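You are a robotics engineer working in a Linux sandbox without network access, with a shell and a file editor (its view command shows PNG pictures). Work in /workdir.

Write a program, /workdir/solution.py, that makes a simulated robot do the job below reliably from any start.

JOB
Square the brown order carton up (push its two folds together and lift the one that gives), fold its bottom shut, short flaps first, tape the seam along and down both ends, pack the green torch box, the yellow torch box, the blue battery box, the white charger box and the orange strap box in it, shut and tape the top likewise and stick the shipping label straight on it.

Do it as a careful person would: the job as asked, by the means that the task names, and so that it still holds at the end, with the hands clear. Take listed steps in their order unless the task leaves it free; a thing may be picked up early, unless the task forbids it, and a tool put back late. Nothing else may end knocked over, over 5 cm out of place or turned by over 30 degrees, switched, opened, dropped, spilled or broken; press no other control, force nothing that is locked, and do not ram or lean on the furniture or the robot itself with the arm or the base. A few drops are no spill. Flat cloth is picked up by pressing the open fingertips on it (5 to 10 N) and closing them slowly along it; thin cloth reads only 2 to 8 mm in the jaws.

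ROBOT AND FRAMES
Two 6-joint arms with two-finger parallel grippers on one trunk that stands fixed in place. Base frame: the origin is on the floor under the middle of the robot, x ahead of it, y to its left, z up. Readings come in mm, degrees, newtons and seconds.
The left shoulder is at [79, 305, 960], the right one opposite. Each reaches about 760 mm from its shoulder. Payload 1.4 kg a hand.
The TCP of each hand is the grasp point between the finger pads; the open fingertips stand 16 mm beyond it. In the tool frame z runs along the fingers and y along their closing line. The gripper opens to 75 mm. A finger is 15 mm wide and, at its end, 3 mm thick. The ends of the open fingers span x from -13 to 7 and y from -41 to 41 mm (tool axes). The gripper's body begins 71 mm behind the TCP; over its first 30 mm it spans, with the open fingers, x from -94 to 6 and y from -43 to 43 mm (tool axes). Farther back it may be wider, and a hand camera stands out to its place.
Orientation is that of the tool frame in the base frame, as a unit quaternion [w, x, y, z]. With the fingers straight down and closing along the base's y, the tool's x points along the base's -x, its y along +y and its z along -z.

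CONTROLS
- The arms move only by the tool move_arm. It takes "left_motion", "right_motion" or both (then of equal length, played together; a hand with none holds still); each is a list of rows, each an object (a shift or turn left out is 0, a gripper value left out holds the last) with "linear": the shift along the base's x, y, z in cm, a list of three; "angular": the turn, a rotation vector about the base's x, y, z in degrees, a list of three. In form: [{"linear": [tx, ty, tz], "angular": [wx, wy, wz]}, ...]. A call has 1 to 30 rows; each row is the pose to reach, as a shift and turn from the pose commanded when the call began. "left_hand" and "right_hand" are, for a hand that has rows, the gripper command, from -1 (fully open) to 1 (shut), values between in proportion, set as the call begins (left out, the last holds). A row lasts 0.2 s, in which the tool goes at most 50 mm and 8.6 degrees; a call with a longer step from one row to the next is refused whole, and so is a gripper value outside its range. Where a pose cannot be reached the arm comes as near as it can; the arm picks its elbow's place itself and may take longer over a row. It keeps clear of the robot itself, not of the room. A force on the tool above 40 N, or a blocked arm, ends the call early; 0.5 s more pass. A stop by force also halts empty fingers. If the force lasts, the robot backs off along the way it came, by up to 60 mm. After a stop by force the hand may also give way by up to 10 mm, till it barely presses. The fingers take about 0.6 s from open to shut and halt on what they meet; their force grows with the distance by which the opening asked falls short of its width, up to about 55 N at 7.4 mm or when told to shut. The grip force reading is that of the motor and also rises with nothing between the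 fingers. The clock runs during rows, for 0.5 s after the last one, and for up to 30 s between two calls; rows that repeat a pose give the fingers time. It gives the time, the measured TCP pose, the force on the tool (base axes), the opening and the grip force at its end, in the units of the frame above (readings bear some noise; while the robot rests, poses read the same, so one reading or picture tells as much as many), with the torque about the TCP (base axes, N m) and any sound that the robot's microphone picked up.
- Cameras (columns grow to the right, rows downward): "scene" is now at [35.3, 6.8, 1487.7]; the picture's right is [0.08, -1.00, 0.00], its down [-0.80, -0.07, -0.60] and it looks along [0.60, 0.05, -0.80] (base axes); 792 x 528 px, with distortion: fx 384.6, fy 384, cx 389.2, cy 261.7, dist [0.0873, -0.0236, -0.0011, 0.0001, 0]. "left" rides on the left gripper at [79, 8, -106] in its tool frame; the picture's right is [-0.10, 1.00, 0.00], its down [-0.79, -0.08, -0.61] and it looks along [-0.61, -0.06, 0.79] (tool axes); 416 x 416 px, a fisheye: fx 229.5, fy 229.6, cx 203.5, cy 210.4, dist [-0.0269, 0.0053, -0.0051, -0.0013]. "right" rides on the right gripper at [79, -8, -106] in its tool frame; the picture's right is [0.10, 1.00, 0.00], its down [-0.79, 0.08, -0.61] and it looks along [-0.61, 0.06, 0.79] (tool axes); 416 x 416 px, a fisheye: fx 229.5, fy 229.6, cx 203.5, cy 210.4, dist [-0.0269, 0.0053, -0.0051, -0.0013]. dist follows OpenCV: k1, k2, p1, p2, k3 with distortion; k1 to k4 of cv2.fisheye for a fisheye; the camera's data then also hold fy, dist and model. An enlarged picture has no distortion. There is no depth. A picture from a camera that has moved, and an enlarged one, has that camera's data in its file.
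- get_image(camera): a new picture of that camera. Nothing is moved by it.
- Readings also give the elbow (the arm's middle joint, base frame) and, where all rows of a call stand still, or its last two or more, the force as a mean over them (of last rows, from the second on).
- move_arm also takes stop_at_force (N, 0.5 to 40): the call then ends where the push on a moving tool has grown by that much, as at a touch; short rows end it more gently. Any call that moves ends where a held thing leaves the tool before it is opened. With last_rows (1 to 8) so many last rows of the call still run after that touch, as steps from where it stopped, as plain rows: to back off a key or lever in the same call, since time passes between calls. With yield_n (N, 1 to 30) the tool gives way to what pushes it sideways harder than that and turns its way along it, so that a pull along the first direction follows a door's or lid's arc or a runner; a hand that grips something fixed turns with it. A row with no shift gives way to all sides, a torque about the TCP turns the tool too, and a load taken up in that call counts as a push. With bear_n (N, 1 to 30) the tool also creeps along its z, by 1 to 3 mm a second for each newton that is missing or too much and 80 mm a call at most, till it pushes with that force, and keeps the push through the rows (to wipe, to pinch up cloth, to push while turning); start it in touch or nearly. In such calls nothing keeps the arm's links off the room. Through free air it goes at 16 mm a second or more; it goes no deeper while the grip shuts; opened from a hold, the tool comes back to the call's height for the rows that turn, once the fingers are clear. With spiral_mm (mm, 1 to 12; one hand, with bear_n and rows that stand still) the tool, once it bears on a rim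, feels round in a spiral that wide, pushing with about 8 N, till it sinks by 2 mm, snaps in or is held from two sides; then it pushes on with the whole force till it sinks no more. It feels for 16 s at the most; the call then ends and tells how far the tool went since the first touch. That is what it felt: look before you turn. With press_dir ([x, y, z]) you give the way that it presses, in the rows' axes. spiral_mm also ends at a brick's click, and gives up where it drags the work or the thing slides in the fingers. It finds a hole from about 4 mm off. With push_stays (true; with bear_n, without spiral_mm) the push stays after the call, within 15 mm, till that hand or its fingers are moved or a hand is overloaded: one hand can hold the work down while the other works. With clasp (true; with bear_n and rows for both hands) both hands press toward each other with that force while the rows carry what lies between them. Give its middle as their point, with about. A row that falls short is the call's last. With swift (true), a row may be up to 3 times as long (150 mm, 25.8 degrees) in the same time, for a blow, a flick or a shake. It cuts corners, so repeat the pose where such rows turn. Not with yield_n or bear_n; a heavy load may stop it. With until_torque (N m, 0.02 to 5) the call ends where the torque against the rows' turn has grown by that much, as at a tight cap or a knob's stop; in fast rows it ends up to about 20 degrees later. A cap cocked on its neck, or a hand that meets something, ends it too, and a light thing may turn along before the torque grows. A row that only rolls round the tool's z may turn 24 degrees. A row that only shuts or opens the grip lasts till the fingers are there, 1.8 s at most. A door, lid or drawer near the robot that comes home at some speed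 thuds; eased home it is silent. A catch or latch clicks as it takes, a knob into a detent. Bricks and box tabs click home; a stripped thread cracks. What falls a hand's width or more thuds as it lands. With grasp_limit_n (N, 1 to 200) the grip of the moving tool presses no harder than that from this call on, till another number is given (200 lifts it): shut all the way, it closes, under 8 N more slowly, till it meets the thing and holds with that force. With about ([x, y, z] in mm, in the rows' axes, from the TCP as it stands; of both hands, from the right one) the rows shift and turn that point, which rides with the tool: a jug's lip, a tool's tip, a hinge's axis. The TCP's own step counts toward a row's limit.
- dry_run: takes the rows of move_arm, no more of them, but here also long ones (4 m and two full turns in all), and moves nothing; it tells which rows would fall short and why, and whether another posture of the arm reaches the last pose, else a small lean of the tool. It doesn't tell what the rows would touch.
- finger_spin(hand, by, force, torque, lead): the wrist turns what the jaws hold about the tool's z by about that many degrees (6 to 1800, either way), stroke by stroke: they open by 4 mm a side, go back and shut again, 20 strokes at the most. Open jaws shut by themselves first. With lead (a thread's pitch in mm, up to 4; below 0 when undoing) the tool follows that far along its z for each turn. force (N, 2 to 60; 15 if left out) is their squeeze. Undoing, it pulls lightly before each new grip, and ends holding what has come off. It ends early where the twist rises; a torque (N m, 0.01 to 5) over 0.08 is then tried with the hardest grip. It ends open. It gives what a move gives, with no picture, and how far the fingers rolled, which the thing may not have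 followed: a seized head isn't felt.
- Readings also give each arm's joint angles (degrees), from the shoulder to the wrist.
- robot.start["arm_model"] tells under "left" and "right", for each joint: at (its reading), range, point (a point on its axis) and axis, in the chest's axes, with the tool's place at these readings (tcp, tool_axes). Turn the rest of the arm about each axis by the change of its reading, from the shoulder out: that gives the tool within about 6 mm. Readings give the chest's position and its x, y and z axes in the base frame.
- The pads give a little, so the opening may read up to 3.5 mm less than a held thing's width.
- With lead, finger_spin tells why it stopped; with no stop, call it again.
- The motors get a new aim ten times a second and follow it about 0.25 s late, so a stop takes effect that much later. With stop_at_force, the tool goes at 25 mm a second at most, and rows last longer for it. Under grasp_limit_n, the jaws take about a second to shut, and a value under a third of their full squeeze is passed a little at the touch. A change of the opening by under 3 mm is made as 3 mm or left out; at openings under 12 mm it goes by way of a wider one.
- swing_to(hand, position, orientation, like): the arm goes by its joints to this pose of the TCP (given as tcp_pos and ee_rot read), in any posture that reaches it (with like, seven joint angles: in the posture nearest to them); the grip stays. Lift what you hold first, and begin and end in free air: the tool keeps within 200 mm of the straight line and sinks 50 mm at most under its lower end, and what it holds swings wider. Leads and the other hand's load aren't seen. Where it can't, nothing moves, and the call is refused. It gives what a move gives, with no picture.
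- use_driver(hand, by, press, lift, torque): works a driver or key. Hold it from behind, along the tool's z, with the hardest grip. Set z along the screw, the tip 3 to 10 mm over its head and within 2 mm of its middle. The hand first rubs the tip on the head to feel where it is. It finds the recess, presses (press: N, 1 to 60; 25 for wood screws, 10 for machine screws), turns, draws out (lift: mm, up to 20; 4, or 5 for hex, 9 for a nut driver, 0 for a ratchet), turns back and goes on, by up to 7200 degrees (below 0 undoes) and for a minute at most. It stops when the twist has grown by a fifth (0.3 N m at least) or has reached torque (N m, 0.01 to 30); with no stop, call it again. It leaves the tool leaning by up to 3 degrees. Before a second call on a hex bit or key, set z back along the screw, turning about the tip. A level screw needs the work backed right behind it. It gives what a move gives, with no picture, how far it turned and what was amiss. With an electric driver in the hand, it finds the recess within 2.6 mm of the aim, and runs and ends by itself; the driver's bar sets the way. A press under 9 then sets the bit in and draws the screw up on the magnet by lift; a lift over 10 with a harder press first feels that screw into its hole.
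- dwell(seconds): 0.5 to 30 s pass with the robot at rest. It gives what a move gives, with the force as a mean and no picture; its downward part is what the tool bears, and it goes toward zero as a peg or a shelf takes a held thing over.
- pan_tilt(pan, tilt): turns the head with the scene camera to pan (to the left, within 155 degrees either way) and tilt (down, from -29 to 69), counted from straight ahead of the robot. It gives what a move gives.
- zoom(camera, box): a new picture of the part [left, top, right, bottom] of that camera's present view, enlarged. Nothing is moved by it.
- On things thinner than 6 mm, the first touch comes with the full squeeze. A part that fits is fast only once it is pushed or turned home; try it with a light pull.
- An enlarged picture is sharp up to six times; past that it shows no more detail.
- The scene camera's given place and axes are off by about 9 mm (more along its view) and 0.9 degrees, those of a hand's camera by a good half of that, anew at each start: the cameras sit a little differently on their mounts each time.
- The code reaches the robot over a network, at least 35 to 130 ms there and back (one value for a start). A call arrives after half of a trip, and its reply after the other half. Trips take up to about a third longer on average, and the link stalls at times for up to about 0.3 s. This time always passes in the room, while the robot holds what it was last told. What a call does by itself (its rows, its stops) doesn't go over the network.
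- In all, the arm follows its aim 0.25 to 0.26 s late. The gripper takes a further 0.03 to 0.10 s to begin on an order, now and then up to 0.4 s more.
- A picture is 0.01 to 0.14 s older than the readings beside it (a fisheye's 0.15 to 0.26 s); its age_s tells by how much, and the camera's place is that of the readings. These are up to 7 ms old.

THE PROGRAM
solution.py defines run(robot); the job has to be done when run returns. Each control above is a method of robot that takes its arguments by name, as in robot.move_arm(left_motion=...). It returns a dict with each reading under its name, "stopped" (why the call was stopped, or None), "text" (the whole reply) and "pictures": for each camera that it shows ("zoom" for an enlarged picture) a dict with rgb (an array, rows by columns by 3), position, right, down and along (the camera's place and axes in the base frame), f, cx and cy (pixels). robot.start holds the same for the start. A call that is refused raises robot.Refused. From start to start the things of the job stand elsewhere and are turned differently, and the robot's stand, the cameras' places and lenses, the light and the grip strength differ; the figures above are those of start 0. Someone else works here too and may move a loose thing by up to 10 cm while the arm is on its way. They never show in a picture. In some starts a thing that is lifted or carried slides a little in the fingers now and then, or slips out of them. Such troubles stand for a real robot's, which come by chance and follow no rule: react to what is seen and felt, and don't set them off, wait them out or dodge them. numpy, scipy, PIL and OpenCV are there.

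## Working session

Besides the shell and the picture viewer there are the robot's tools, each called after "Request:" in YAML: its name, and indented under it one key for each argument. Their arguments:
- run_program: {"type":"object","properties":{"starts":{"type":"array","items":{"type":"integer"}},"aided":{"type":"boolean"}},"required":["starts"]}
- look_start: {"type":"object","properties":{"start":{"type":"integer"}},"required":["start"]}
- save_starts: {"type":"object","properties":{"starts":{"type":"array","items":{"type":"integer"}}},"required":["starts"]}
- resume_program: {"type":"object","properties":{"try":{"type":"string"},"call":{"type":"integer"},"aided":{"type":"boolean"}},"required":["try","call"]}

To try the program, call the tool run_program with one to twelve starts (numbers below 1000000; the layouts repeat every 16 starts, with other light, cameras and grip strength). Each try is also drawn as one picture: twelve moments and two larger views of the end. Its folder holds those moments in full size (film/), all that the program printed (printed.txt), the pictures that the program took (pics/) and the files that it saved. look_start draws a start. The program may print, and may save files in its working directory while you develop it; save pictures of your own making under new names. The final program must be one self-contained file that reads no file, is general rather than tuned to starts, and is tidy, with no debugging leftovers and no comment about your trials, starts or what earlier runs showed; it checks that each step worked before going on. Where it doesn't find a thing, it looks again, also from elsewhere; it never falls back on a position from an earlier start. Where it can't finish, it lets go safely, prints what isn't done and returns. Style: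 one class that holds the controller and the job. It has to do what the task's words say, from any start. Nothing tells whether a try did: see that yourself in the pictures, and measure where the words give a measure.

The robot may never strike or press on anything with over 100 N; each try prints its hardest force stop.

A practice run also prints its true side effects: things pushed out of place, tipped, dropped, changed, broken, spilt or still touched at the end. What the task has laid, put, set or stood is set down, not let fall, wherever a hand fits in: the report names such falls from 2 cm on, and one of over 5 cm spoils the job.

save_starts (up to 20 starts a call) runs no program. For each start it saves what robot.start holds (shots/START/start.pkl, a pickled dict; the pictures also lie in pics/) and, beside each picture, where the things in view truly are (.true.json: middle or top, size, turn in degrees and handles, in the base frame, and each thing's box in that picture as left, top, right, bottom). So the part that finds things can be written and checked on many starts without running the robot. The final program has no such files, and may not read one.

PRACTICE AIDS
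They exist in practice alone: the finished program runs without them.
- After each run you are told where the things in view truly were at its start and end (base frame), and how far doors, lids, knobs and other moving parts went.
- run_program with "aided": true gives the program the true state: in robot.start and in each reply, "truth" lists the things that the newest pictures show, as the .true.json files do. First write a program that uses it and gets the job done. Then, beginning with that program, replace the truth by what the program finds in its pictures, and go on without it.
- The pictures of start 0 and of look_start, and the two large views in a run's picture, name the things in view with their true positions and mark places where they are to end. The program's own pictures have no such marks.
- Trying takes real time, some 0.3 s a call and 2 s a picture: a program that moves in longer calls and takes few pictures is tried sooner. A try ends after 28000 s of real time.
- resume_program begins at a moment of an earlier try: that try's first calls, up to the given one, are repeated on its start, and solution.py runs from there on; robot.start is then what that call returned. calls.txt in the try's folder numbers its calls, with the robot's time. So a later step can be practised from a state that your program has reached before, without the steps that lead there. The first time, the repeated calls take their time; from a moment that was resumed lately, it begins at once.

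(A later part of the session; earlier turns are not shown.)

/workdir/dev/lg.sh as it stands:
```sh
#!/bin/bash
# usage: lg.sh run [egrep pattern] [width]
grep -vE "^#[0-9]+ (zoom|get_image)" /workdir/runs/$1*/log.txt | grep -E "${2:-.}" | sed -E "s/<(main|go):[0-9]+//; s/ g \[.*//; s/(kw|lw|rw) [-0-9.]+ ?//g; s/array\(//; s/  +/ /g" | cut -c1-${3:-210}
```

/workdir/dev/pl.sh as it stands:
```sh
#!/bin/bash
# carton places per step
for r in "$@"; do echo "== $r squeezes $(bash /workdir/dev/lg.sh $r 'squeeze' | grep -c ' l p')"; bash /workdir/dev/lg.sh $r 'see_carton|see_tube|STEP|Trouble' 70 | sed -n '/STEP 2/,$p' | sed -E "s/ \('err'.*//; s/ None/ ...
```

```bash
cd /workdir; bash dev/pl.sh 125_start18 125_start24; cat > dev/fo.sh <<'E'
#!/bin/bash
# usage: fo.sh run from-pattern  : flap log
sed -n "/$2/,\$p" /workdir/runs/$1/log.txt | grep -E "zoom|push|fold_flaps|Trouble|!" | sed -E 's/<(fold|succ|see|locate)[a-z_]*:[0-9]+//g; s/close_up:[0-9]+//; s/ w [0-9.]+ q.*//; s/(kw|lw|rw|ltf|rtf) [-0-9.]+ ?//g; s/\.0\b//g; s/[][(),'"'"']//g; s/  +/ /g' | cut -c1-130
E
bash dev/fo.sh 125_start20 'STEP 5' | head -42
```

```text
== 125_start18 squeezes 10

#49 S 2 [467 142 9.8] 2.0 [468 156 10.6] 36.1 [416 48 2.9] 90.2 
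#78 S 3 [416 48 2.9] 90.0 [394 49 1. ] 89.2 
#87 S 4 [394 48 1.3] 88.7 [413 42 5.9] 89.1 
#95 S 5 [413 42 5.7] 88.5 [422 46 0. ] 89.0 
#101 S 6 [421 47 -0.2] 89.9 [442 44 0.7] 89.9 [448 43 3.7] 89.9 [444 43 2.1] 89.9 [444 43 2. ] 89.9 [444 43 2.2] 89.9 [448 44 2.2] 89.9 [449 46 1.9] 89.9 [449 46 2.2] 89.9 [448 47 2.1] 90.0 
#132 S 7 [448 47 2.1] 90.0 [438 46 2. ] 90.0 [438 45 1.8] 90.0 
== 125_start24 squeezes 26

#49 S 2 [413 140 -5.1] 2.0 [413 139 -5.1] 2.0 [415 152 -5. ] 35.3 [417 0 2.2] 69.1 #92 Trouble ('the carton is not square') square_up:1164 
#97 S 2 [417 2 2. ] 70.1 [416 42 2.7] 95.6 
#106 S 3 [416 42 2.5] 95.6 [421 115 0.4] 87.3 [421 115 0.3] 87.3 [387 -4 3.8] 80.9 
#123 S 4 [387 -4 4. ] 80.5 [415 -4 2.6] 81.6 
#131 S 5 [416 -6 2.7] 80.0 [414 -2 -10.3] 88.8 
#137 S 6 [413 -1 -10.3] 89.6 [433 -9 -9. ] 89.6 [439 -11 -7.1] 89.6 [439 -10 -7.4] 89.6 [440 -10 -7.1] 89.6 [440 -10 -7. ] 89.6 [443 -10 -7.4] 89.6 [442 -10 -7.] 90.0 
#167 S 7 [441 -9 -7.5] 90.0 [441 -11 -7.1] 90.0 [429 -9 -6.4] 90.0 [430 -9 -7.7] 90.0 
#102 zoom 320 7 879 -88 90 kbf 0 ktf 2.3 fbf 0.1 lbf 0 rbf -0 
#105 zoom 317 21 879 -100 90 kbf -1.5 ktf 0.8 fbf -1.5 lbf 0 rbf -0 
#108 zoom 317 21 879 -100 90 kbf -1.5 fbf -1.5 lbf 0 rbf -0 
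#109 fold_flaps:1343 l p 354. 138.4 954.6 lag -20.3 -14.6 -1.3 F -0.9 5.7 2.8
#109 fold_flaps:1343 r p 335.2 -91.9 973.2 lag -4.9 11.5 -5. F -2. -7.5 4. 
#110 fold_flaps:1345 l p 371.1 139.5 926.6 lag -37.2 -16.5 -18.2 F 2.3 9.9 8.3
#110 fold_flaps:1345 r p 347.1 -82.4 957.2 lag -24.8 -0.6 -43.5 F -3. -10.4 18.3
#111 fold_flaps:1347 r p 427.1 -97.3 974.2 lag -23.5 0.1 -64.2 F -1.5 -11.7 21.8
#112 fold_flaps:1349 l p 366.7 116.7 924. lag 23.7 -4.1 -19.4 F -7.1 11.1 8.8
#113 zoom 394 -19 876 -90 90 kbf -1.5 fbf -0.9 lbf 6.2 rbf 52.3 
#114 fold_flaps:1355 r p 590.8 -60.5 1005.8 lag -7.7 10.7 -3. F -0.8 -2.1 -0.2
#115 push:1292 r p 516.5 -50.6 1001.4 lag -19.3 8.4 -7.3 F 2.1 -1.3 2. 
#116 zoom 387 -24 879 -102 90 kbf -1.5 fbf -22.8 lbf 6.1 rbf 43.7 
#117 push:1292 r p 491.2 -86.7 982. lag -25.2 -3.4 -26.7 F 3.4 -1.3 5. 
#118 zoom 386 -24 879 -102 90 kbf -1.4 fbf -17.5 lbf 6.1 rbf 36.8 
#119 push:1292 r p 489.7 -94.9 969.8 lag -24.2 -5.9 -38. F 1.5 -1.1 7.3
#120 zoom 387 -24 879 -102 90 kbf -1.4 fbf -18.2 lbf 6.1 rbf 38 
#121 push:1292 r p 492.5 -102. 958. lag -35.7 -12.2 -60.7 F 0.4 -3.1 12.6
#122 zoom 387 -24 879 -102 90 kbf -1.4 fbf -19.1 lbf 6.1 rbf 39.3 
#123 push:1292 r p 492.6 -101.3 958.8 lag -30.5 0.8 -37. F 0.4 -3.7 9.1
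#124 zoom 387 -24 879 -102 90 kbf -1.4 fbf -19.1 lbf 6.1 rbf 39.3 
#125 push:1292 r p 493. -103.5 955.7 lag -36.4 -10.7 -58.4 F 1.1 -3.5 12.5
#126 zoom 388 -24 879 -102 90 kbf -1.4 fbf -19.1 lbf 6.1 rbf 39.4 
#127 fold_flaps:1357 l p 357.8 109.7 958.3 lag -1.9 -0.1 0.9 F 0.6 -0.4 0.6
#128 fold_flaps:1359 l p 427.1 48.9 1007.4 lag 6.9 -8.4 5.1 F -6.5 3.7 -3.8
#129 fold_flaps:1360 l p 430.6 49.5 1009. lag 9.8 -10.6 1.4 F -2.1 4. 0.6
#130 push:1292 l p 492.9 38.8 988.4 lag 4.3 -1.5 -4.4 F -2. 0.7 0.1
#131 zoom 479 31 880 -118 91 kbf -1.2 fbf -5.5 ftf -2.2 lbf 5.8 rbf 28.5 
#131 Trouble the left arm does not reach that far reachable:273<rows_through:699<push:1292
#139 zoom 464 34 879 -122 90 kbf -1.1 fbf -8.4 lbf 5.8 rbf 28.5 
#142 zoom 464 34 879 -122 90 kbf -1.1 fbf -8.4 lbf 5.8 rbf 28.5 
#143 fold_flaps:1343 l p 530.7 134.5 967.7 lag -8.1 -11. -0.8 F 1.4 2.2 0.5
#143 fold_flaps:1343 r p 438.8 -62.4 975.9 lag -1.9 -1.3 -12.4 F -2.2 -2.2 2.7
#144 fold_flaps:1345 l p 524. 114.3 938.9 lag -4.6 -4. -0.6 F 2. 1.5 0.1
#144 fold_flaps:1345 r p 441.8 -59.3 928.1 lag -14.2 -9.4 -24.5 F 0.8 -0.4 3.7
#145 fold_flaps:1347 r p 509.3 -102.7 921.9 lag -12.4 -7.3 -21.2 F 0.6 1.1 2.7
#146 fold_flaps:1349 l p 558.6 82.2 955.5 lag 0.3 -3. 0.1 F -0.4 1. -0.7
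#147 zoom 497 -14 879 -136 90 kbf -1 fbf -3.9 lbf 6.1 rbf 105.1 
#148 fold_flaps:1355 r p 629.5 -175.1 1004.5 lag 1.9 0.5 -1.9 F -1.2 0.4 -0.2
#149 push:1292 r p 564.5 -109.5 982.3 lag -0.7 1.3 3.7 F 0.5 -0.4 0.2
#150 zoom 504 -49 879 -123 90 kbf -1.5 fbf -5.4 lbf 6.1 rbf 61.4 
#151 push:1292 r p 527.9 -156.8 895.5 lag 3.4 -12.8 -8.9 F -2.7 2.2 1.2
```

```bash
cd /workdir; grep -E "^#(9[0-9]|10[0-9]|113) (zoom|see_|spread)" runs/125_start20/log.txt | cut -c1-220; python3 dev/picn.py 3 520 125_start20:102,108,113
```

```text
#91 zoom close_up:857<locate:910 (([297.0, 6.0, 879.0], -90.0, 90), 'kw 92.8 fbf 0.1 lbf 0 ltf 0 lw 87.2 rbf -0 rtf -0 rw 87.2')
#91 see_carton [390.7   0.8  -0.3] 87.2 ('err', array([ 2.2, -0.2, -0.8]), -0.0, 87.2)
#94 zoom close_up:857<locate:910 (([297.0, 6.0, 879.0], -90.0, 90), 'kbf 0 kw 92.8 lbf 0 ltf 0 lw 87.2 rbf -0 rtf -0 rw 87.2')
#94 see_carton [390.9   0.8  -0.4] 87.5 ('err', array([ 2.4, -0.2, -0.8]), -0.1, 87.2)
#99 zoom close_up:857<locate:910 (([320.0, 7.0, 879.0], -88.0, 90), 'kbf 0 kw 95.3 lbf 0 ltf 0 lw 84.7 rbf -0 rtf -0 rw 84.7')
#99 see_carton [412.2   0.9   1.8] 84.5 ('err', array([ 0.7, -0.1, -0.8]), 0.2, 84.7)
#102 zoom close_up:857<locate:910 (([320.0, 7.0, 879.0], -88.0, 90), 'kbf 0 ktf 2.3 kw 95.3 fbf 0.1 lbf 0 lw 84.7 rbf -0 rw 84.7')
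#102 see_carton [412.6   0.3   1.5] 84.3 ('err', array([ 1.1, -0.7, -0.8]), -0.1, 84.7)
#103 spread_flaps:1324<succeeds:1924 l p [ 512.8   44.2 1009.8] lag [29.6 10.2  2.6] F [-7.7 -0.3  0.9] w 0.0 q [ 25  32  63  49  70 -25]
#103 spread_flaps:1324<succeeds:1924 r p [ 310.2   16.6 1008.1] lag [-39.2  -9.5  -9.7] F [7.  0.8 0.8] w 0.0 q [ 46  13  87  55  65 -42]
#104 spread_flaps:1325<succeeds:1924 l p [ 484.7   29.9 1061.7] lag [-0.8 -0.9  1.8] F [ 0.1  0.7 -0.4] w 0.0 q [ 28  30  53  59  72 -22]
#104 spread_flaps:1325<succeeds:1924 r p [ 334.9   32.1 1064.7] lag [ 1.4  0.1 -0.6] F [-2.1 -1.1 -0.8] w 0.0 q [ 44  23  60  73  64 -43]
#105 zoom close_up:857<locate:910 (([317.0, 21.0, 879.0], -100.0, 90), 'kbf -1.5 ktf 0.8 kw 89.9 fbf -1.5 lbf 0 lw 90.1 rbf -0 rw 90.1')
#105 see_carton [412.2   2.6 -10.1] 89.5 ('err', array([ 4.7, -1.4, -0.8]), 0.5, 90.1)
#108 zoom close_up:857<locate:910 (([317.0, 21.0, 879.0], -100.0, 90), 'kbf -1.5 fbf -1.5 lbf 0 ltf 0 lw 90.1 rbf -0 rtf -0 rw 90.1')
#108 see_carton [411.3   3.6 -10.6] 90.2 ('err', array([ 3.8, -0.4, -0.8]), 0.1, 90.1)
#113 zoom close_up:857<locate:910 (([394.0, -19.0, 876.0], -90.0, 90), 'kbf -1.5 kw 91.2 fbf -0.9 lbf 6.2 ltf 0 lw 88.8 rbf 52.3 rw 88.8')
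#113 see_carton [463.8 -27.1  -0.3] 90.2 ('err', array([-22.2,  -5.6,   3.2]), 0.2, 88.8)
```

```bash
cd /workdir; wc -l src/*.py; cat src/a_base.py
```

```text
   604 src/a_base.py
   221 src/b_motion.py
   247 src/c_sight.py
   170 src/d_carton.py
   126 src/d_flaps.py
   229 src/e_tape.py
   194 src/f_pack.py
    95 src/g_label.py
    56 src/z_end.py
  1942 total
"""Sets up, packs, tapes and labels an order carton with two arms.

Lengths are in mm, angles in degrees and forces in N. Poses are 4 x 4 matrices in the base frame.
A solid is a (pose, half sizes) pair; beads are rows of (x, y, z, radius).
"""
import itertools

import cv2
import numpy as np
from scipy.optimize import least_squares, minimize
from scipy.spatial.transform import Rotation

X, Y, Z = np.eye(3)
TABLE = 740.0
BOARD_TOP = TABLE + 8.0

# The arms
HANDS = ('left', 'right')
SIDE = {'left': 1.0, 'right': -1.0}
OTHER = {'left': 'right', 'right': 'left'}
LEFT_SHOULDER = np.array([60.0, 300.0, 960.0])
JOINT_LOW = np.array([-148.0, -88.0, 2.0, -88.0, 2.0, -118.0])
JOINT_HIGH = np.array([173.0, 118.0, 175.0, 88.0, 178.0, 118.0])
JOINT_STIFFNESS = np.array([80.0, 80.0, 80.0, 10.0, 10.0, 10.0])  # N m per radian
PARKED = np.array([-75.0, 0.0, 88.0, 80.0, 90.0, -20.0])
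ALOFT = np.array([-25.0, -10.0, 55.0, 60.0, 90.0, 0.0])
WRIST_TO_TCP = np.array([44.0, 0.0, 166.3])
FULL_OPENING = 75.0
LONGEST_LAG = 100.0  # an arm that stays much farther behind its command counts as blocked

# The carton, between its creases
LENGTH, WIDTH, DEPTH, FLAP, CARD = 250.0, 180.0, 96.5, 90.0, 3.5
OPEN, SHUT = (0.0,) * 4, (90.0,) * 4  # angles of the near, far, left and right flap
SPLAYED, HALF_SHUT = (-6.0, -6.0, 0.0, 0.0), (55.0, 55.0, 85.0, 85.0)

GOODS = {'green': (172.0, 56.0, 56.0), 'yellow': (172.0, 56.0, 56.0), 'blue': (72.0, 40.0, 22.0),
         'white': (70.0, 40.0, 34.0), 'orange': (66.0, 36.0, 24.0)}
TORCHES, SMALL_GOODS = ('green', 'yellow'), ('blue', 'white', 'orange')
BOX_SQUEEZE = 14.0  # a full squeeze would crush a box

# The label, and its profiles from the pinched end on: distance from its middle and height
LABEL_SIZE = (114.0, 76.0)
LABEL_HEIGHT = BOARD_TOP + 75.0
PINCH_DEPTH = 14.0
FLAT = ((-57, 0), (57, 0))
LANDED = ((-57, 9), (-35, 3), (-5, 0), (57, 0))
LANDING = ((-56, 29), (-22, 15), (18, 4), (55, 0))
HANGING = ((-55, 67), (-22, 49), (8, 24), (32, -2))

# The tape gun, in a frame at its middle with x toward the roller and z up as it lies
GUN_HEIGHT = BOARD_TOP + 29.0
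GUN_WEIGHT = 4.5
GUN_CENTROID = np.array([12.0, 0.0, 0.0])
ROLLER = np.array([141.5, -50.5, 0.0])
AT_WALL = LENGTH / 2 + CARD + 12.0  # how far the roller's axis is from the carton's middle on an end wall
TAIL = 64.0  # how far the roller goes down an end wall
HIGH_SLANT, LOW_SLANT = 14.0, 7.0  # grips for the carton standing on its flaps, and on its bottom

OUTLINE_GAIN = 8.0  # a drawn outline is a little fat: as if the flat carton were this much nearer

# Ranges of hue, saturation and brightness relative to the table top
COLOURS = {
    'brown': ((-9, 20), (0.29, 1.8), (-3, 3)),
    'red': ((-40, -8), (0.6, 9), (-3, 3)),
    'green': ((85, 150), (0.3, 9), (-3, 3)),
    'yellow': ((16, 45), (0.55, 9), (-3, 3)),
    'orange': ((-6, 16), (0.65, 9), (-3, 3)),
    'tape': ((-4, 20), (0.85, 9), (-3, 3)),
    'blue': ((165, 215), (0.24, 0.6), (-0.7, 3)),
    'deep blue': ((165, 215), (0.5, 9), (-3, 3)),
    'white': ((-999, 999), (-1, 0.27), (0.15, 3)),
    'dark': ((-999, 999), (-1, 0.4), (-9, -0.55)),
    'slate': ((140, 220), (0.06, 0.24), (-0.95, -0.05)),
}


# ---------------------------------------------------------------- geometry

def vec(*values):
    return np.array(values, float)


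def unit(v):
    return np.asarray(v, float) / np.linalg.norm(v)


def rot(axis, degrees):
    """Rotation about an axis; an array of angles gives a stack of matrices."""
    skew = np.cross(np.eye(3), unit(axis))
    angle = np.radians(np.asarray(degrees, float))[..., None, None]
    return np.eye(3) + np.sin(angle) * skew + (1 - np.cos(angle)) * (skew @ skew)


def to_rotvec(R):
    return np.degrees(Rotation.from_matrix(R).as_rotvec())


def from_rotvec(v):
    return Rotation.from_rotvec(np.radians(v)).as_matrix()


def frame(z, x):
    """Rotation with the given z axis whose x axis is nearest to x."""
    z = unit(z)
    x = unit(x - z * np.dot(x, z))
    return np.column_stack([x, np.cross(z, x), z])


def pose(p=(0, 0, 0), R=np.eye(3)):
    p = np.asarray(p, float)
    T = np.zeros(np.broadcast_shapes(p.shape[:-1], R.shape[:-2]) + (4, 4))
    T[..., :3, :3], T[..., :3, 3], T[..., 3, 3] = R, p, 1
    return T


def level(x, y, yaw, z=TABLE):
    return pose((x, y, z), rot(Z, yaw))


def heading(T):
    return np.degrees(np.arctan2(T[1, 0], T[0, 0]))


def wrap(angle, period=360):
    return (angle + period / 2) % period - period / 2


def inverse(T):
    return pose(-T[:3, :3].T @ T[:3, 3], T[:3, :3].T)


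def apply(T, points):
    return np.asarray(points, float) @ T[:3, :3].T + T[:3, 3]


def shifted(T, shift):
    return pose(T[..., :3, 3] + shift, T[..., :3, :3])


def blend(A, B, share):
    turn = from_rotvec(share * to_rotvec(B[:3, :3] @ A[:3, :3].T))
    return pose(A[:3, 3] + share * (B[:3, 3] - A[:3, 3]), turn @ A[:3, :3])


def rows_between(A, B, step, turn):
    """How many rows of the given length it takes from one pose to another."""
    return max(np.linalg.norm(A[:3, 3] - B[:3, 3]) / step, np.linalg.norm(to_rotvec(B[:3, :3] @ A[:3, :3].T)) / turn)


def solid(T, centre, size):
    return T @ pose(centre), np.asarray(size, float) / 2


def corners(solids):
    signs = np.array(list(itertools.product((-1, 1), repeat=3)))
    return [apply(T, signs * half) for T, half in solids]


def strung(*capsules):
    """Beads along capsules, each given as (one end, other end, radius)."""
    rows = []
    for a, b, radius in capsules:
        count = int(np.ceil(np.linalg.norm(np.subtract(b, a)) / max(radius, 12))) + 1
        rows.append(np.linspace((*a, radius), (*b, radius), count))
    return np.vstack(rows)


def placed(T, beads):
    centres = beads[:, :3] @ np.swapaxes(T[..., :3, :3], -1, -2) + T[..., None, :3, 3]
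    return np.concatenate([centres, np.broadcast_to(beads[:, 3:], centres.shape[:-1] + (1,))], -1)


def gap_to_solids(beads, solids, floor=TABLE):
    """Least distance from each set of beads to the table and the solids."""
    gaps = beads[..., 2] - floor
    for T, half in solids:
        beyond = np.abs((beads[..., :3] - T[:3, 3]) @ T[:3, :3]) - half
        outside = np.maximum(beyond, 0)
        gaps = np.minimum(gaps, np.sqrt(np.einsum('...i,...i', outside, outside)) + np.minimum(beyond.max(-1), 0))
    return (gaps - beads[..., 3]).min(-1)


def gap_to_beads(beads, others):
    a, b = beads[..., :3], others[:, :3]
    squares = (a * a).sum(-1)[..., None] + (b * b).sum(-1) - 2 * a @ b.T
    return ((np.sqrt(np.maximum(squares, 0)) - others[:, 3]).min(-1) - beads[..., 3]).min(-1)


# ---------------------------------------------------------------- the arms

DOWN = frame(-Z, -X)
LINK_BEADS = (strung(((0, 0, 0), (0, 0, 264), 38)),
              strung(((0, -16, 0), (-60, -16, 0), 42), ((0, 16, 0), (-60, 16, 0), 42), ((-60, -14, 50), (-60, 14, 50), 40),
                     ((-60, 0, 70), (-60, 0, 245), 38), ((-60, -15, 245), (-60, 15, 245), 36)),
              strung(((0, 0, 0), (0, 0, 74), 30), ((-65, 0, 74), (0, 0, 74), 30)))
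UPPER_BEADS = len(LINK_BEADS[0]) + 8  # upper arm and elbow: these stay clear of the bench
TRUNK = solid(pose(), (-110, 0, 900), (280, 400, 1400))


def links(hand, q):
    """Frames of the upper arm, forearm, wrist link and tool for joint angles (or a stack of them)."""
    sign = -SIDE[hand]
    q = np.moveaxis(np.asarray(q, float), -1, 0)
    upper = pose((60, -300 * sign, 960), rot(Z, sign * q[0])) @ pose((20, 0, 0), rot(Y, q[1]))
    fore = upper @ pose((0, 0, 264), rot(Y, q[2]))
    wrist = fore @ pose((-60, 0, 245), rot(Y, q[3]))
    tool = wrist @ pose((0, 0, 74), rot(X, sign * (q[4] - 90)) @ rot(Z, sign * q[5])) @ pose(WRIST_TO_TCP)
    return upper, fore, wrist, tool


def forward(hand, q):
    return links(hand, q)[3]


def solve(hand, T):
    """Joint angles for a tool pose (or a stack), and their margin from the limits: negative where out of reach."""
    sign = -SIDE[hand]
    T = np.asarray(T)
    R = T[..., :3, :3]
    wrist = T[..., :3, 3] - R @ WRIST_TO_TCP - (60, -300 * sign, 960)
    yaw = np.arctan2(wrist[..., 1], wrist[..., 0])
    M = rot(Z, -np.degrees(yaw)) @ R
    lean = -np.arcsin(np.clip(M[..., 1, 2], -1, 1))
    pitch = (np.arctan2(M[..., 0, 2], M[..., 2, 2]) + 1.2) % (2 * np.pi) - 1.2
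    roll = np.arctan2(M[..., 1, 0], M[..., 1, 1])
    radius = np.hypot(wrist[..., 0], wrist[..., 1])
    out, up = radius - 20 - 74 * np.sin(pitch), wrist[..., 2] - 74 * np.cos(pitch)
    upper, fore, span = 264.0, np.hypot(60, 245), np.hypot(out, up)
    bend = np.arccos(np.clip((span ** 2 - upper ** 2 - fore ** 2) / (2 * upper * fore), -1, 1))
    shoulder = np.arctan2(out, up) - np.arctan2(fore * np.sin(bend), upper + fore * np.cos(bend))
    elbow = bend + np.arctan2(60, 245)
    q = np.degrees(np.stack([sign * yaw, shoulder, elbow, pitch - shoulder - elbow, np.pi / 2 + sign * lean, sign * roll], -1))
    margin = np.minimum(q - JOINT_LOW, JOINT_HIGH - q).min(-1)
    return q, np.minimum(np.minimum(margin, 0.7 * (upper + fore - span)), 0.5 * (radius - 30))


def jacobian(hand, q, point):
    """Joint torques (N m) per newton pushed at a point."""
    upper, fore, wrist, tool = links(hand, q)
    sign, hub = -SIDE[hand], apply(wrist, (0, 0, 74))
    axes = [sign * Z, upper[:3, 1], upper[:3, 1], upper[:3, 1], sign * wrist[:3, 0], sign * tool[:3, 2]]
    pivots = [vec(60, -300 * sign, 960), upper[:3, 3], fore[:3, 3], wrist[:3, 3], hub, hub]
    return np.cross(axes, point - np.array(pivots)) / 1000


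def loaded(hand, T, *pushes):
    """The pose to command so that the soft arm rests at T while it exerts each (force, point)."""
    q, margin = solve(hand, T)
    if margin < -5:
        return T
    torques = sum(jacobian(hand, q, point) @ force for force, point in pushes)
    return forward(hand, q + np.degrees(torques / JOINT_STIFFNESS))


def within_reach(hand, T, axis):
    """The pose, turned about an axis through the TCP by as little as brings it within reach."""
    poses = pose(T[:3, 3], rot(axis, np.arange(0, 40, 2)) @ T[:3, :3])
    return poses[np.minimum(solve(hand, poses)[1], 6).argmax()]


def reachable(hand, T):
    """The pose itself or, beyond a joint's limit, the least lean of it that keeps the fingertips in place."""
    def miss(q):
        P = forward(hand, q)
        return np.concatenate([apply(P, (0, 0, 12)) - apply(T, (0, 0, 12)), 0.5 * to_rotvec(P[:3, :3] @ T[:3, :3].T)])

    q, margin = solve(hand, T)
    if margin >= 0:
        return T
    low = np.maximum(JOINT_LOW, (-180, -180, 20, -180, 0, -180))
    nearest = least_squares(miss, q.clip(low + 1, JOINT_HIGH - 1), bounds=(low + 0.1, JOINT_HIGH - 0.1))
    if np.linalg.norm(nearest.fun) > 10:
        raise RuntimeError(f'the {hand} arm does not reach that far')
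    return forward(hand, nearest.x)


def hand_beads(hand, opening):
    camera = (85, 8 * SIDE[hand], -118)
    parts = [((-44, 0, -170), (-44, 0, -95), 31), ((-20, -20, -80), (-20, 20, -80), 27), ((-68, -20, -80), (-68, 20, -80), 27),
             ((-90, 0, -112), (-90, 0, -112), 22), (camera, camera, 24), ((15, 0, -118), (55, 0, -118), 14)]
    for side in (1, -1):
        for back, z, out, radius in ((-72, -55, 10, 15), (-38, -33, 6, 12), (-20, -12, 3, 8), (0, 9, 1, 6)):
            y = side * (opening / 2 + out)
            parts.append(((back, y, z), (7 - radius, y, z), radius))
    return strung(*parts)


def at_tip(tip, R, x=-3.0, y=0.0):
    """Tool pose that has the given point of its fingertips at tip."""
    return pose(tip - R @ vec(x, y, 16), R)


# ---------------------------------------------------------------- the things

def carton_solids(body, shear, upper, lower):
    """Walls and flaps. body is at the middle of the walls, with z along the tube and y along its length."""
    across, along = WIDTH / 2 * np.sin(np.radians(shear)), WIDTH / 2 * np.cos(np.radians(shear))
    walls = ((level(-across, along, 180, 0), LENGTH, DEPTH), (level(across, -along, 0, 0), LENGTH, DEPTH),
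             (level(0, LENGTH / 2, shear, 0), WIDTH, DEPTH - 8), (level(0, -LENGTH / 2, shear + 180, 0), WIDTH, DEPTH - 8))
    solids = []
    for (wall, span, depth), up, down in zip(walls, upper, lower):
        wall = body @ wall @ pose((CARD / 2, 0, 0))
        solids.append(solid(wall, (0, 0, 0), (CARD, span + CARD, depth)))
        for end, angle in ((1, up), (-1, down)):
            hinge = wall @ pose((0, 0, end * depth / 2), rot(Y, -end * angle))
            solids.append(solid(hinge, (0, 0, end * FLAP / 2), (CARD, span - 3, FLAP)))
    return solids


def on_flap(angle, reach, off=5.0):
    """How far inward and upward of its crease a point lies that is just off a flap's outer face."""
    sin, cos = np.sin(np.radians(angle)), np.cos(np.radians(angle))
    return reach * sin - off * cos, reach * cos + off * sin


def into_flap(angle, inward):
    return inward * np.cos(np.radians(angle)) - Z * np.sin(np.radians(angle))


def over_end(hand, tip, pitch, slew, roll=0.0, across=0.0):
    """A hand that points in over its end of the carton; tip lies `across` from its jaws' middle, toward the far side."""
    side = SIDE[hand]
    return at_tip(tip, rot(Z, side * slew) @ rot(X, side * pitch) @ rot(Y, roll) @ frame(-side * Y, -Z), 5, side * across)


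def gun_on_seam(y, z, lean, slew, tilt):
    """The gun with its roller at (y, z), leaning ahead along the seam."""
    R = rot(Z, slew) @ rot(Y, tilt) @ rot(X, -lean) @ frame(-X, -Z)
    return pose(vec(0, y, z) - R @ ROLLER, R)


def handle_grip(slant=None):
    """The tool's pose in the gun's frame: the plain grip, or the reversed one for taping with the fingers at a slant."""
    return pose((-52, -17, -6), rot(Y, -15) @ DOWN if slant is None else rot(Y, slant) @ frame(-Z, X))


def gun_solids(G):
    return [solid(G, (35, 8.5, 0), (108, 62, 58)), solid(G, (35, 8.5, 0), (62, 108, 58)),
            solid(G, (-87, -17, 0), (134, 26, 30)), solid(G, (115, -38, 0), (80, 50, 56))]


def disc(x, y, radius, *heights):
    angles = np.radians(np.arange(0, 360, 15))
    return np.array([(x + radius * np.cos(angle), y + radius * np.sin(angle), z) for z in heights for angle in angles])


def gun_red_parts(G):
    return [apply(G, disc(35, 8.5, 36, 27))] + corners([solid(G, (-87, -17, 0), (130, 21, 26))])


def gun_layers(G, from_behind):
    """What is red or tape on the gun; that with its side plate, which mirrors the tape; what is red; and the bare roller."""
    roll, red = apply(G, disc(35, 8.5, 53, -23, 26)), gun_red_parts(G)
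    strip = apply(G, np.vstack([disc(*ROLLER[:2], 12, -23), disc(*ROLLER[:2], 12, 24)[9:20], [(72, 46, -23), (72, 46, 24)]]))
    plate = apply(G, [(141, -52, -27), (-25, -29, -27), (-25, 20, -27), (70, 20, -27)])
    if from_behind:
        return [[roll, *red], [roll, plate, *red], red, [apply(G, disc(*ROLLER[:2], 10, -24, 25))]]
    return [[roll, strip, *red], [roll, strip, plate, *red], red, [apply(G, disc(*ROLLER[:2], 11, 25))]]


GUN_BEADS = strung(((-140, -17, 0), (-20, -17, 0), 17), ((35, 8.5, 0), (35, 8.5, 0), 56), ((70, -30, 0), (118, -40, 0), 30),
                   ((141.5, -50.5, -15), (141.5, -50.5, 15), 13))


def box_grip(size, offset=0.0, lean=0.0, tilt=0.0):
    """The tool's pose in the frame of a box that it holds by its sides, offset from the box's middle."""
    length, _, height = size
    top = pose((-offset, 0, height / 2), rot(X, tilt))
    return top @ at_tip(-Z * (28 if length > 100 else 11), rot(Y, lean) @ frame(-Z, X))


def box_beads(size):
    length, width, height = size
    radius = 0.6 * height
    x, y = length / 2 - 0.7 * radius, max(0, width / 2 - 0.8 * radius)
    return strung(((-x, -y, 0), (x, -y, 0), radius), ((-x, y, 0), (x, y, 0), radius))


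def box_layers(T, size, eye):
    """A printed box as seen from eye: the coloured part of its top, its dark bands, the coloured parts of its sides."""
    length, width, height = size
    eye = apply(inverse(T), eye)
    x, y, _ = np.sign(eye) * size / 2
    bands, sides = [solid(T, (0, -0.375 * width, height / 2), (length, width / 4, 0))], []
    if abs(eye[0]) > length / 2:
        sides.append(solid(T, (x, 0, 0), (0, width, height)))
    if abs(eye[1]) > width / 2:
        sides.append(solid(T, (0, y, height / 8), (length, 0, 0.75 * height)))
        bands.append(solid(T, (0, y, -0.375 * height), (length, 0, height / 4)))
    return [corners([solid(T, (0, width / 8, height / 2), (length, 0.75 * width, 0))]), corners(bands), corners(sides)]


def label_parts(L, profile):
    edges = [apply(L, [(x, side * LABEL_SIZE[1] / 2, z) for side in (1, -1)]) for x, z in profile]
    return [np.vstack(pair) for pair in zip(edges, edges[1:])]


def sign_solid(foot):
    """The instruction card, which leans back from its foot."""
    return solid(foot @ pose(R=rot(Y, 35)), (0, 0, 150), (2, 424, 300))


# ---------------------------------------------------------------- pictures

def project(view, points):
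    d = np.asarray(points, float) - view['position']
    x, y, z = d @ view['right'], d @ view['down'], d @ view['along']
    k = view.get('dist')
    if view.get('model') == 'fisheye':
        r = np.hypot(x, y) + 1e-9
        t = np.arctan2(r, z)
        scale = t * np.polyval([*k[::-1], 1], t * t) / r
        x, y = x * scale, y * scale
    else:
        x, y = x / np.maximum(z, 1), y / np.maximum(z, 1)
        if k is not None:
            r2 = np.minimum(x * x + y * y, 2.5)
            scale = 1 + r2 * (k[0] + r2 * (k[1] + r2 * k[4]))
            x, y = x * scale + 2 * k[2] * x * y + k[3] * (r2 + 2 * x * x), y * scale + k[2] * (r2 + 2 * y * y) + 2 * k[3] * x * y
    return np.stack([view['cx'] + view['f'] * x, view['cy'] + view.get('fy', view['f']) * y], -1)


def on_plane(view, pixels, height):
    """Where the rays through pixels meet a level plane."""
    axes = np.array([view['right'], view['down'], view['along']])
    focus = vec(view['f'], view.get('fy', view['f']))
    slopes = (np.asarray(pixels, float) - (view['cx'], view['cy'])) / focus
    for _ in range(12):
        rays = np.concatenate([slopes, np.ones(slopes.shape[:-1] + (1,))], -1) @ axes
        slopes = slopes + (pixels - project(view, view['position'] + 100 * rays)) / focus
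    return view['position'] + rays * ((height - view['position'][2]) / rays[..., 2])[..., None]


def remounted(view, error):
    """A view corrected by its camera's mounting error: a shift and a rotation vector in its own axes."""
    axes = np.column_stack([view['right'], view['down'], view['along']])
    right, down, along = (axes @ from_rotvec(error[3:])).T
    return dict(view, position=view['position'] + axes @ error[:3], right=right, down=down, along=along)


def halved(view):
    small = cv2.resize(view['rgb'], None, fx=0.5, fy=0.5, interpolation=cv2.INTER_AREA)
    return dict(view, rgb=small, f=view['f'] / 2, cx=view['cx'] / 2 - 0.25, cy=view['cy'] / 2 - 0.25)


def table_grid(step):
    xs, ys = np.meshgrid(np.arange(1000, 200, -step), np.arange(750, -650, -step), indexing='ij')
    return np.stack([xs, ys, np.full(xs.shape, TABLE + 6)], -1)


def sampled(view, image, points):
    """An image's values at points in the room, and which of the points are in view."""
    pixels = project(view, points).astype(np.float32)
    rays = points - view['position']
    seen = (rays @ view['along'] > 0.5 * np.linalg.norm(rays, axis=-1)) & (pixels > 12).all(-1)
    seen &= (pixels < np.array(image.shape[1::-1]) - 12).all(-1)
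    return cv2.remap(image, pixels[..., 0], pixels[..., 1], cv2.INTER_CUBIC, borderMode=cv2.BORDER_REPLICATE), seen


def mounting_error(views):
    """The head camera's mounting error that makes its views of the table agree with one another."""
    step, error = 1.5, np.zeros(6)
    grid, spread = table_grid(step), vec(6, 6, 9, 0.6, 0.6, 0.6)
    tracking = dict(winSize=(19, 19), maxLevel=2)

    def flattened(view):
        image, seen = sampled(view, cv2.cvtColor(view['rgb'], cv2.COLOR_RGB2GRAY).astype(np.float32), grid)
        image = np.log(cv2.GaussianBlur(image, (0, 0), 1.2).clip(0) + 10)
        image = np.clip(128 + 250 * (image - cv2.GaussianBlur(image, (0, 0), 10)), 0, 255).astype(np.uint8)
        return image, cv2.erode(seen.astype(np.uint8), np.ones((21, 21)))

    def residuals(error, matches):
        gaps = [on_plane(remounted(views[i], error), a, TABLE + 6) - on_plane(remounted(views[j], error), b, TABLE + 6)
                for i, j, a, b in matches]
        return np.concatenate([0.5 * error / spread] + [gap[:, :2].ravel() for gap in gaps])

    for _ in range(2):
        now = [remounted(view, error) for view in views]
        flats, matches = [flattened(view) for view in now], []
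        for i, j in itertools.combinations(range(len(views)), 2):
            here = cv2.goodFeaturesToTrack(flats[i][0], 400, 0.02, 8, mask=flats[i][1] & flats[j][1])
            if here is None:
                continue
            there, found, _ = cv2.calcOpticalFlowPyrLK(flats[i][0], flats[j][0], here, None, **tracking)
            back, found_back, _ = cv2.calcOpticalFlowPyrLK(flats[j][0], flats[i][0], there, None, **tracking)
            good = (found & found_back)[:, 0].astype(bool) & (np.linalg.norm(back - here, axis=-1)[:, 0] < 0.4)
            a, b = (grid[0, 0] - step * np.pad(cells[good, 0, ::-1], ((0, 0), (0, 1))) for cells in (here, there))
            matches.append((i, j, project(now[i], a), project(now[j], b)))
        for scale in (2, 0.5):
            error = least_squares(residuals, error, loss='cauchy', f_scale=scale, x_scale=spread, args=(matches,)).x
    return error


def chroma(view):
    """Per pixel: red against blue, green against both, and brightness, all logarithmic."""
    red, green, blue = np.moveaxis(np.log(view['rgb'].astype(np.float32) + 4), -1, 0)
    return cv2.GaussianBlur(np.dstack([red - blue, green - (red + blue) / 2, (red + green + blue) / 3]), (0, 0), 0.6)


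def table_tint(view):
    """The commonest greyish chroma on the table plane."""
    values, seen = sampled(view, cv2.blur(chroma(view), (3, 3)), table_grid(8.0)[:-15])
    values = values[seen & (np.abs(values[..., 0]) < 0.35) & (np.abs(values[..., 1]) < 0.12) & (values[..., 2] > 4.3)]
    trials = np.arange(-0.35, 0.35, 0.005)
    near = np.abs(values[:, :1] - trials) < 0.025
    return np.median(values[near[:, near.sum(0).argmax()], :2], 0)


def table_light(values, tint, unhidden):
    """The brightness that the bare table top has near each pixel."""
    bare = (np.linalg.norm(values[..., :2] - tint, axis=-1) < 0.055) & (values[..., 2] > 4.2)
    bare = cv2.erode(bare * unhidden, np.ones((3, 3)))
    usual = np.median(values[bare > 0, 2])
    total, weight = (cv2.GaussianBlur(image, (0, 0), 35) for image in ((values[..., 2] - usual) * bare, bare))
    return usual + total / (weight + 0.003)


def tones(values, tint, light):
    """Hue, saturation and brightness of each pixel, relative to the table top's tint and light."""
    warm, green = np.moveaxis(values[..., :2] - tint, -1, 0)
    return (np.degrees(np.arctan2(green, warm)) + 90) % 360 - 90, np.hypot(warm, green), values[..., 2] - light


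def likeness(view, colour):
    """Per pixel: 1 where it has the colour, -1 where it has another, 0 where that can't be told."""
    _, saturation, light = view['tones']
    score = np.ones_like(light)
    for values, (low, high), soft in zip(view['tones'], COLOURS[colour], (3, min(0.12, abs(COLOURS[colour][1][0]) / 2), 0.1)):
        score = np.minimum(score, np.minimum(values - low, high - values) / soft)
    score = score.clip(-1, 1)
    if colour == 'slate':
        score[(score < 0) & ((saturation > 0.1) | (light < -0.7) | (light > 0.25))] = 0
    elif colour not in ('brown', 'red'):
        score = cv2.morphologyEx(score, cv2.MORPH_CLOSE, np.ones((view['print'],) * 2))
    return score * view['unhidden']


def coloured(colour):
    return lambda view: [likeness(view, colour)]


def in_large_patch(view, mask, area):
    """Per pixel: whether it belongs to a patch of the mask that covers more than an area on the table."""
    _, labels, stats, middles = cv2.connectedComponentsWithStats(mask.astype(np.uint8))
    depths = (on_plane(view, middles, TABLE) - view['position']) @ view['along']
    return mask & (stats[:, cv2.CC_STAT_AREA] * (depths / view['f']) ** 2 > area)[labels]


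def box_scores(view, colour):
    """Scores for the layers of box_layers."""
    score, dark, pale = likeness(view, colour), likeness(view, 'dark'), likeness(view, 'white').clip(0)
    if colour == 'blue':
        score[in_large_patch(view, np.maximum(score, likeness(view, 'deep blue')) > 0, 6000)] = -1
    shaded = -0.3 * dark - 0.4 * pale if colour == 'white' else 0.7 * score.clip(0)
    return [np.maximum(score, 0.5 * (dark.clip(0) + pale - 1.2 * view['unhidden'])), 0.5 * (dark.clip(0) - score.clip(0)), shaded]


def outline(view, parts):
    """The picture's area that convex parts, each given by its points, cover together."""
    cover = np.zeros(view['rgb'].shape[:2], np.uint8)
    for points in parts:
        hull = cv2.convexHull(np.round(16 * project(view, points).clip(-2000, 3000)).astype(np.int32))
        cv2.fillConvexPoly(cover, hull, 255, cv2.LINE_AA, 4)
    return cover


def agreement(view, scores, layers):
    """How well a model fits: 1 if its colour fills its first layer and nothing around it, 0 or less if it doesn't."""
    insides = [outline(view, parts) > 127 for parts in layers]
    whole = np.any(insides, 0).astype(np.uint8)
    ring = cv2.dilate(whole, np.ones((11, 11))) > cv2.dilate(whole, np.ones((5, 5)))
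    values = scores[0][insides[0]]
    return 1.15 * values.sum() / (np.abs(values).sum() + 0.15 * len(values) + 1) - 2 * scores[0][ring].clip(0).sum() / (ring.sum() + 1)


def covered(view, scores, layers):
    return sum(outline(view, parts).ravel() @ score.ravel() for parts, score in zip(layers, scores)) / 255


def in_sight(view, layers):
    """The share of a model's first layer that nothing of the robot hides."""
    cover = outline(view, layers[0])
    return (cover * view['unhidden']).sum() / (cover.sum() + 1)


def fitted(view, scores, model, guess, steps, rounds=2):
    """The parameters near guess at which the layers of model(*parameters) cover the best-scoring pixels."""
    steps, move = np.asarray(steps, float), np.zeros(len(steps))
    for size in (1.0, -0.4)[:rounds]:
        simplex = move + size * np.vstack([np.zeros(len(steps)), np.eye(len(steps))])
        move = minimize(lambda move: 0.5 * move @ move - covered(view, scores, model(*(guess + move * steps))), move,
                        method='Nelder-Mead', options=dict(initial_simplex=simplex, xatol=0.03, fatol=1e9, maxfev=500)).x
    return guess + move * steps


def patches(view, score, height, size):
    """Middles of the largest patches of a colour over the table, joined across gaps of a given size."""
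    joined = cv2.morphologyEx((score > 0.3).astype(np.uint8), cv2.MORPH_CLOSE, np.ones((size, size)))
    _, _, stats, middles = cv2.connectedComponentsWithStats(joined)
    order = 1 + np.argsort(-stats[1:, cv2.CC_STAT_AREA])
    points = on_plane(view, middles[order[stats[order, cv2.CC_STAT_AREA] > 25]], height)
    return points[(points[:, 0] > 120) & (points[:, 0] < 1000) & (np.abs(points[:, 1]) < 800)][:10]
```

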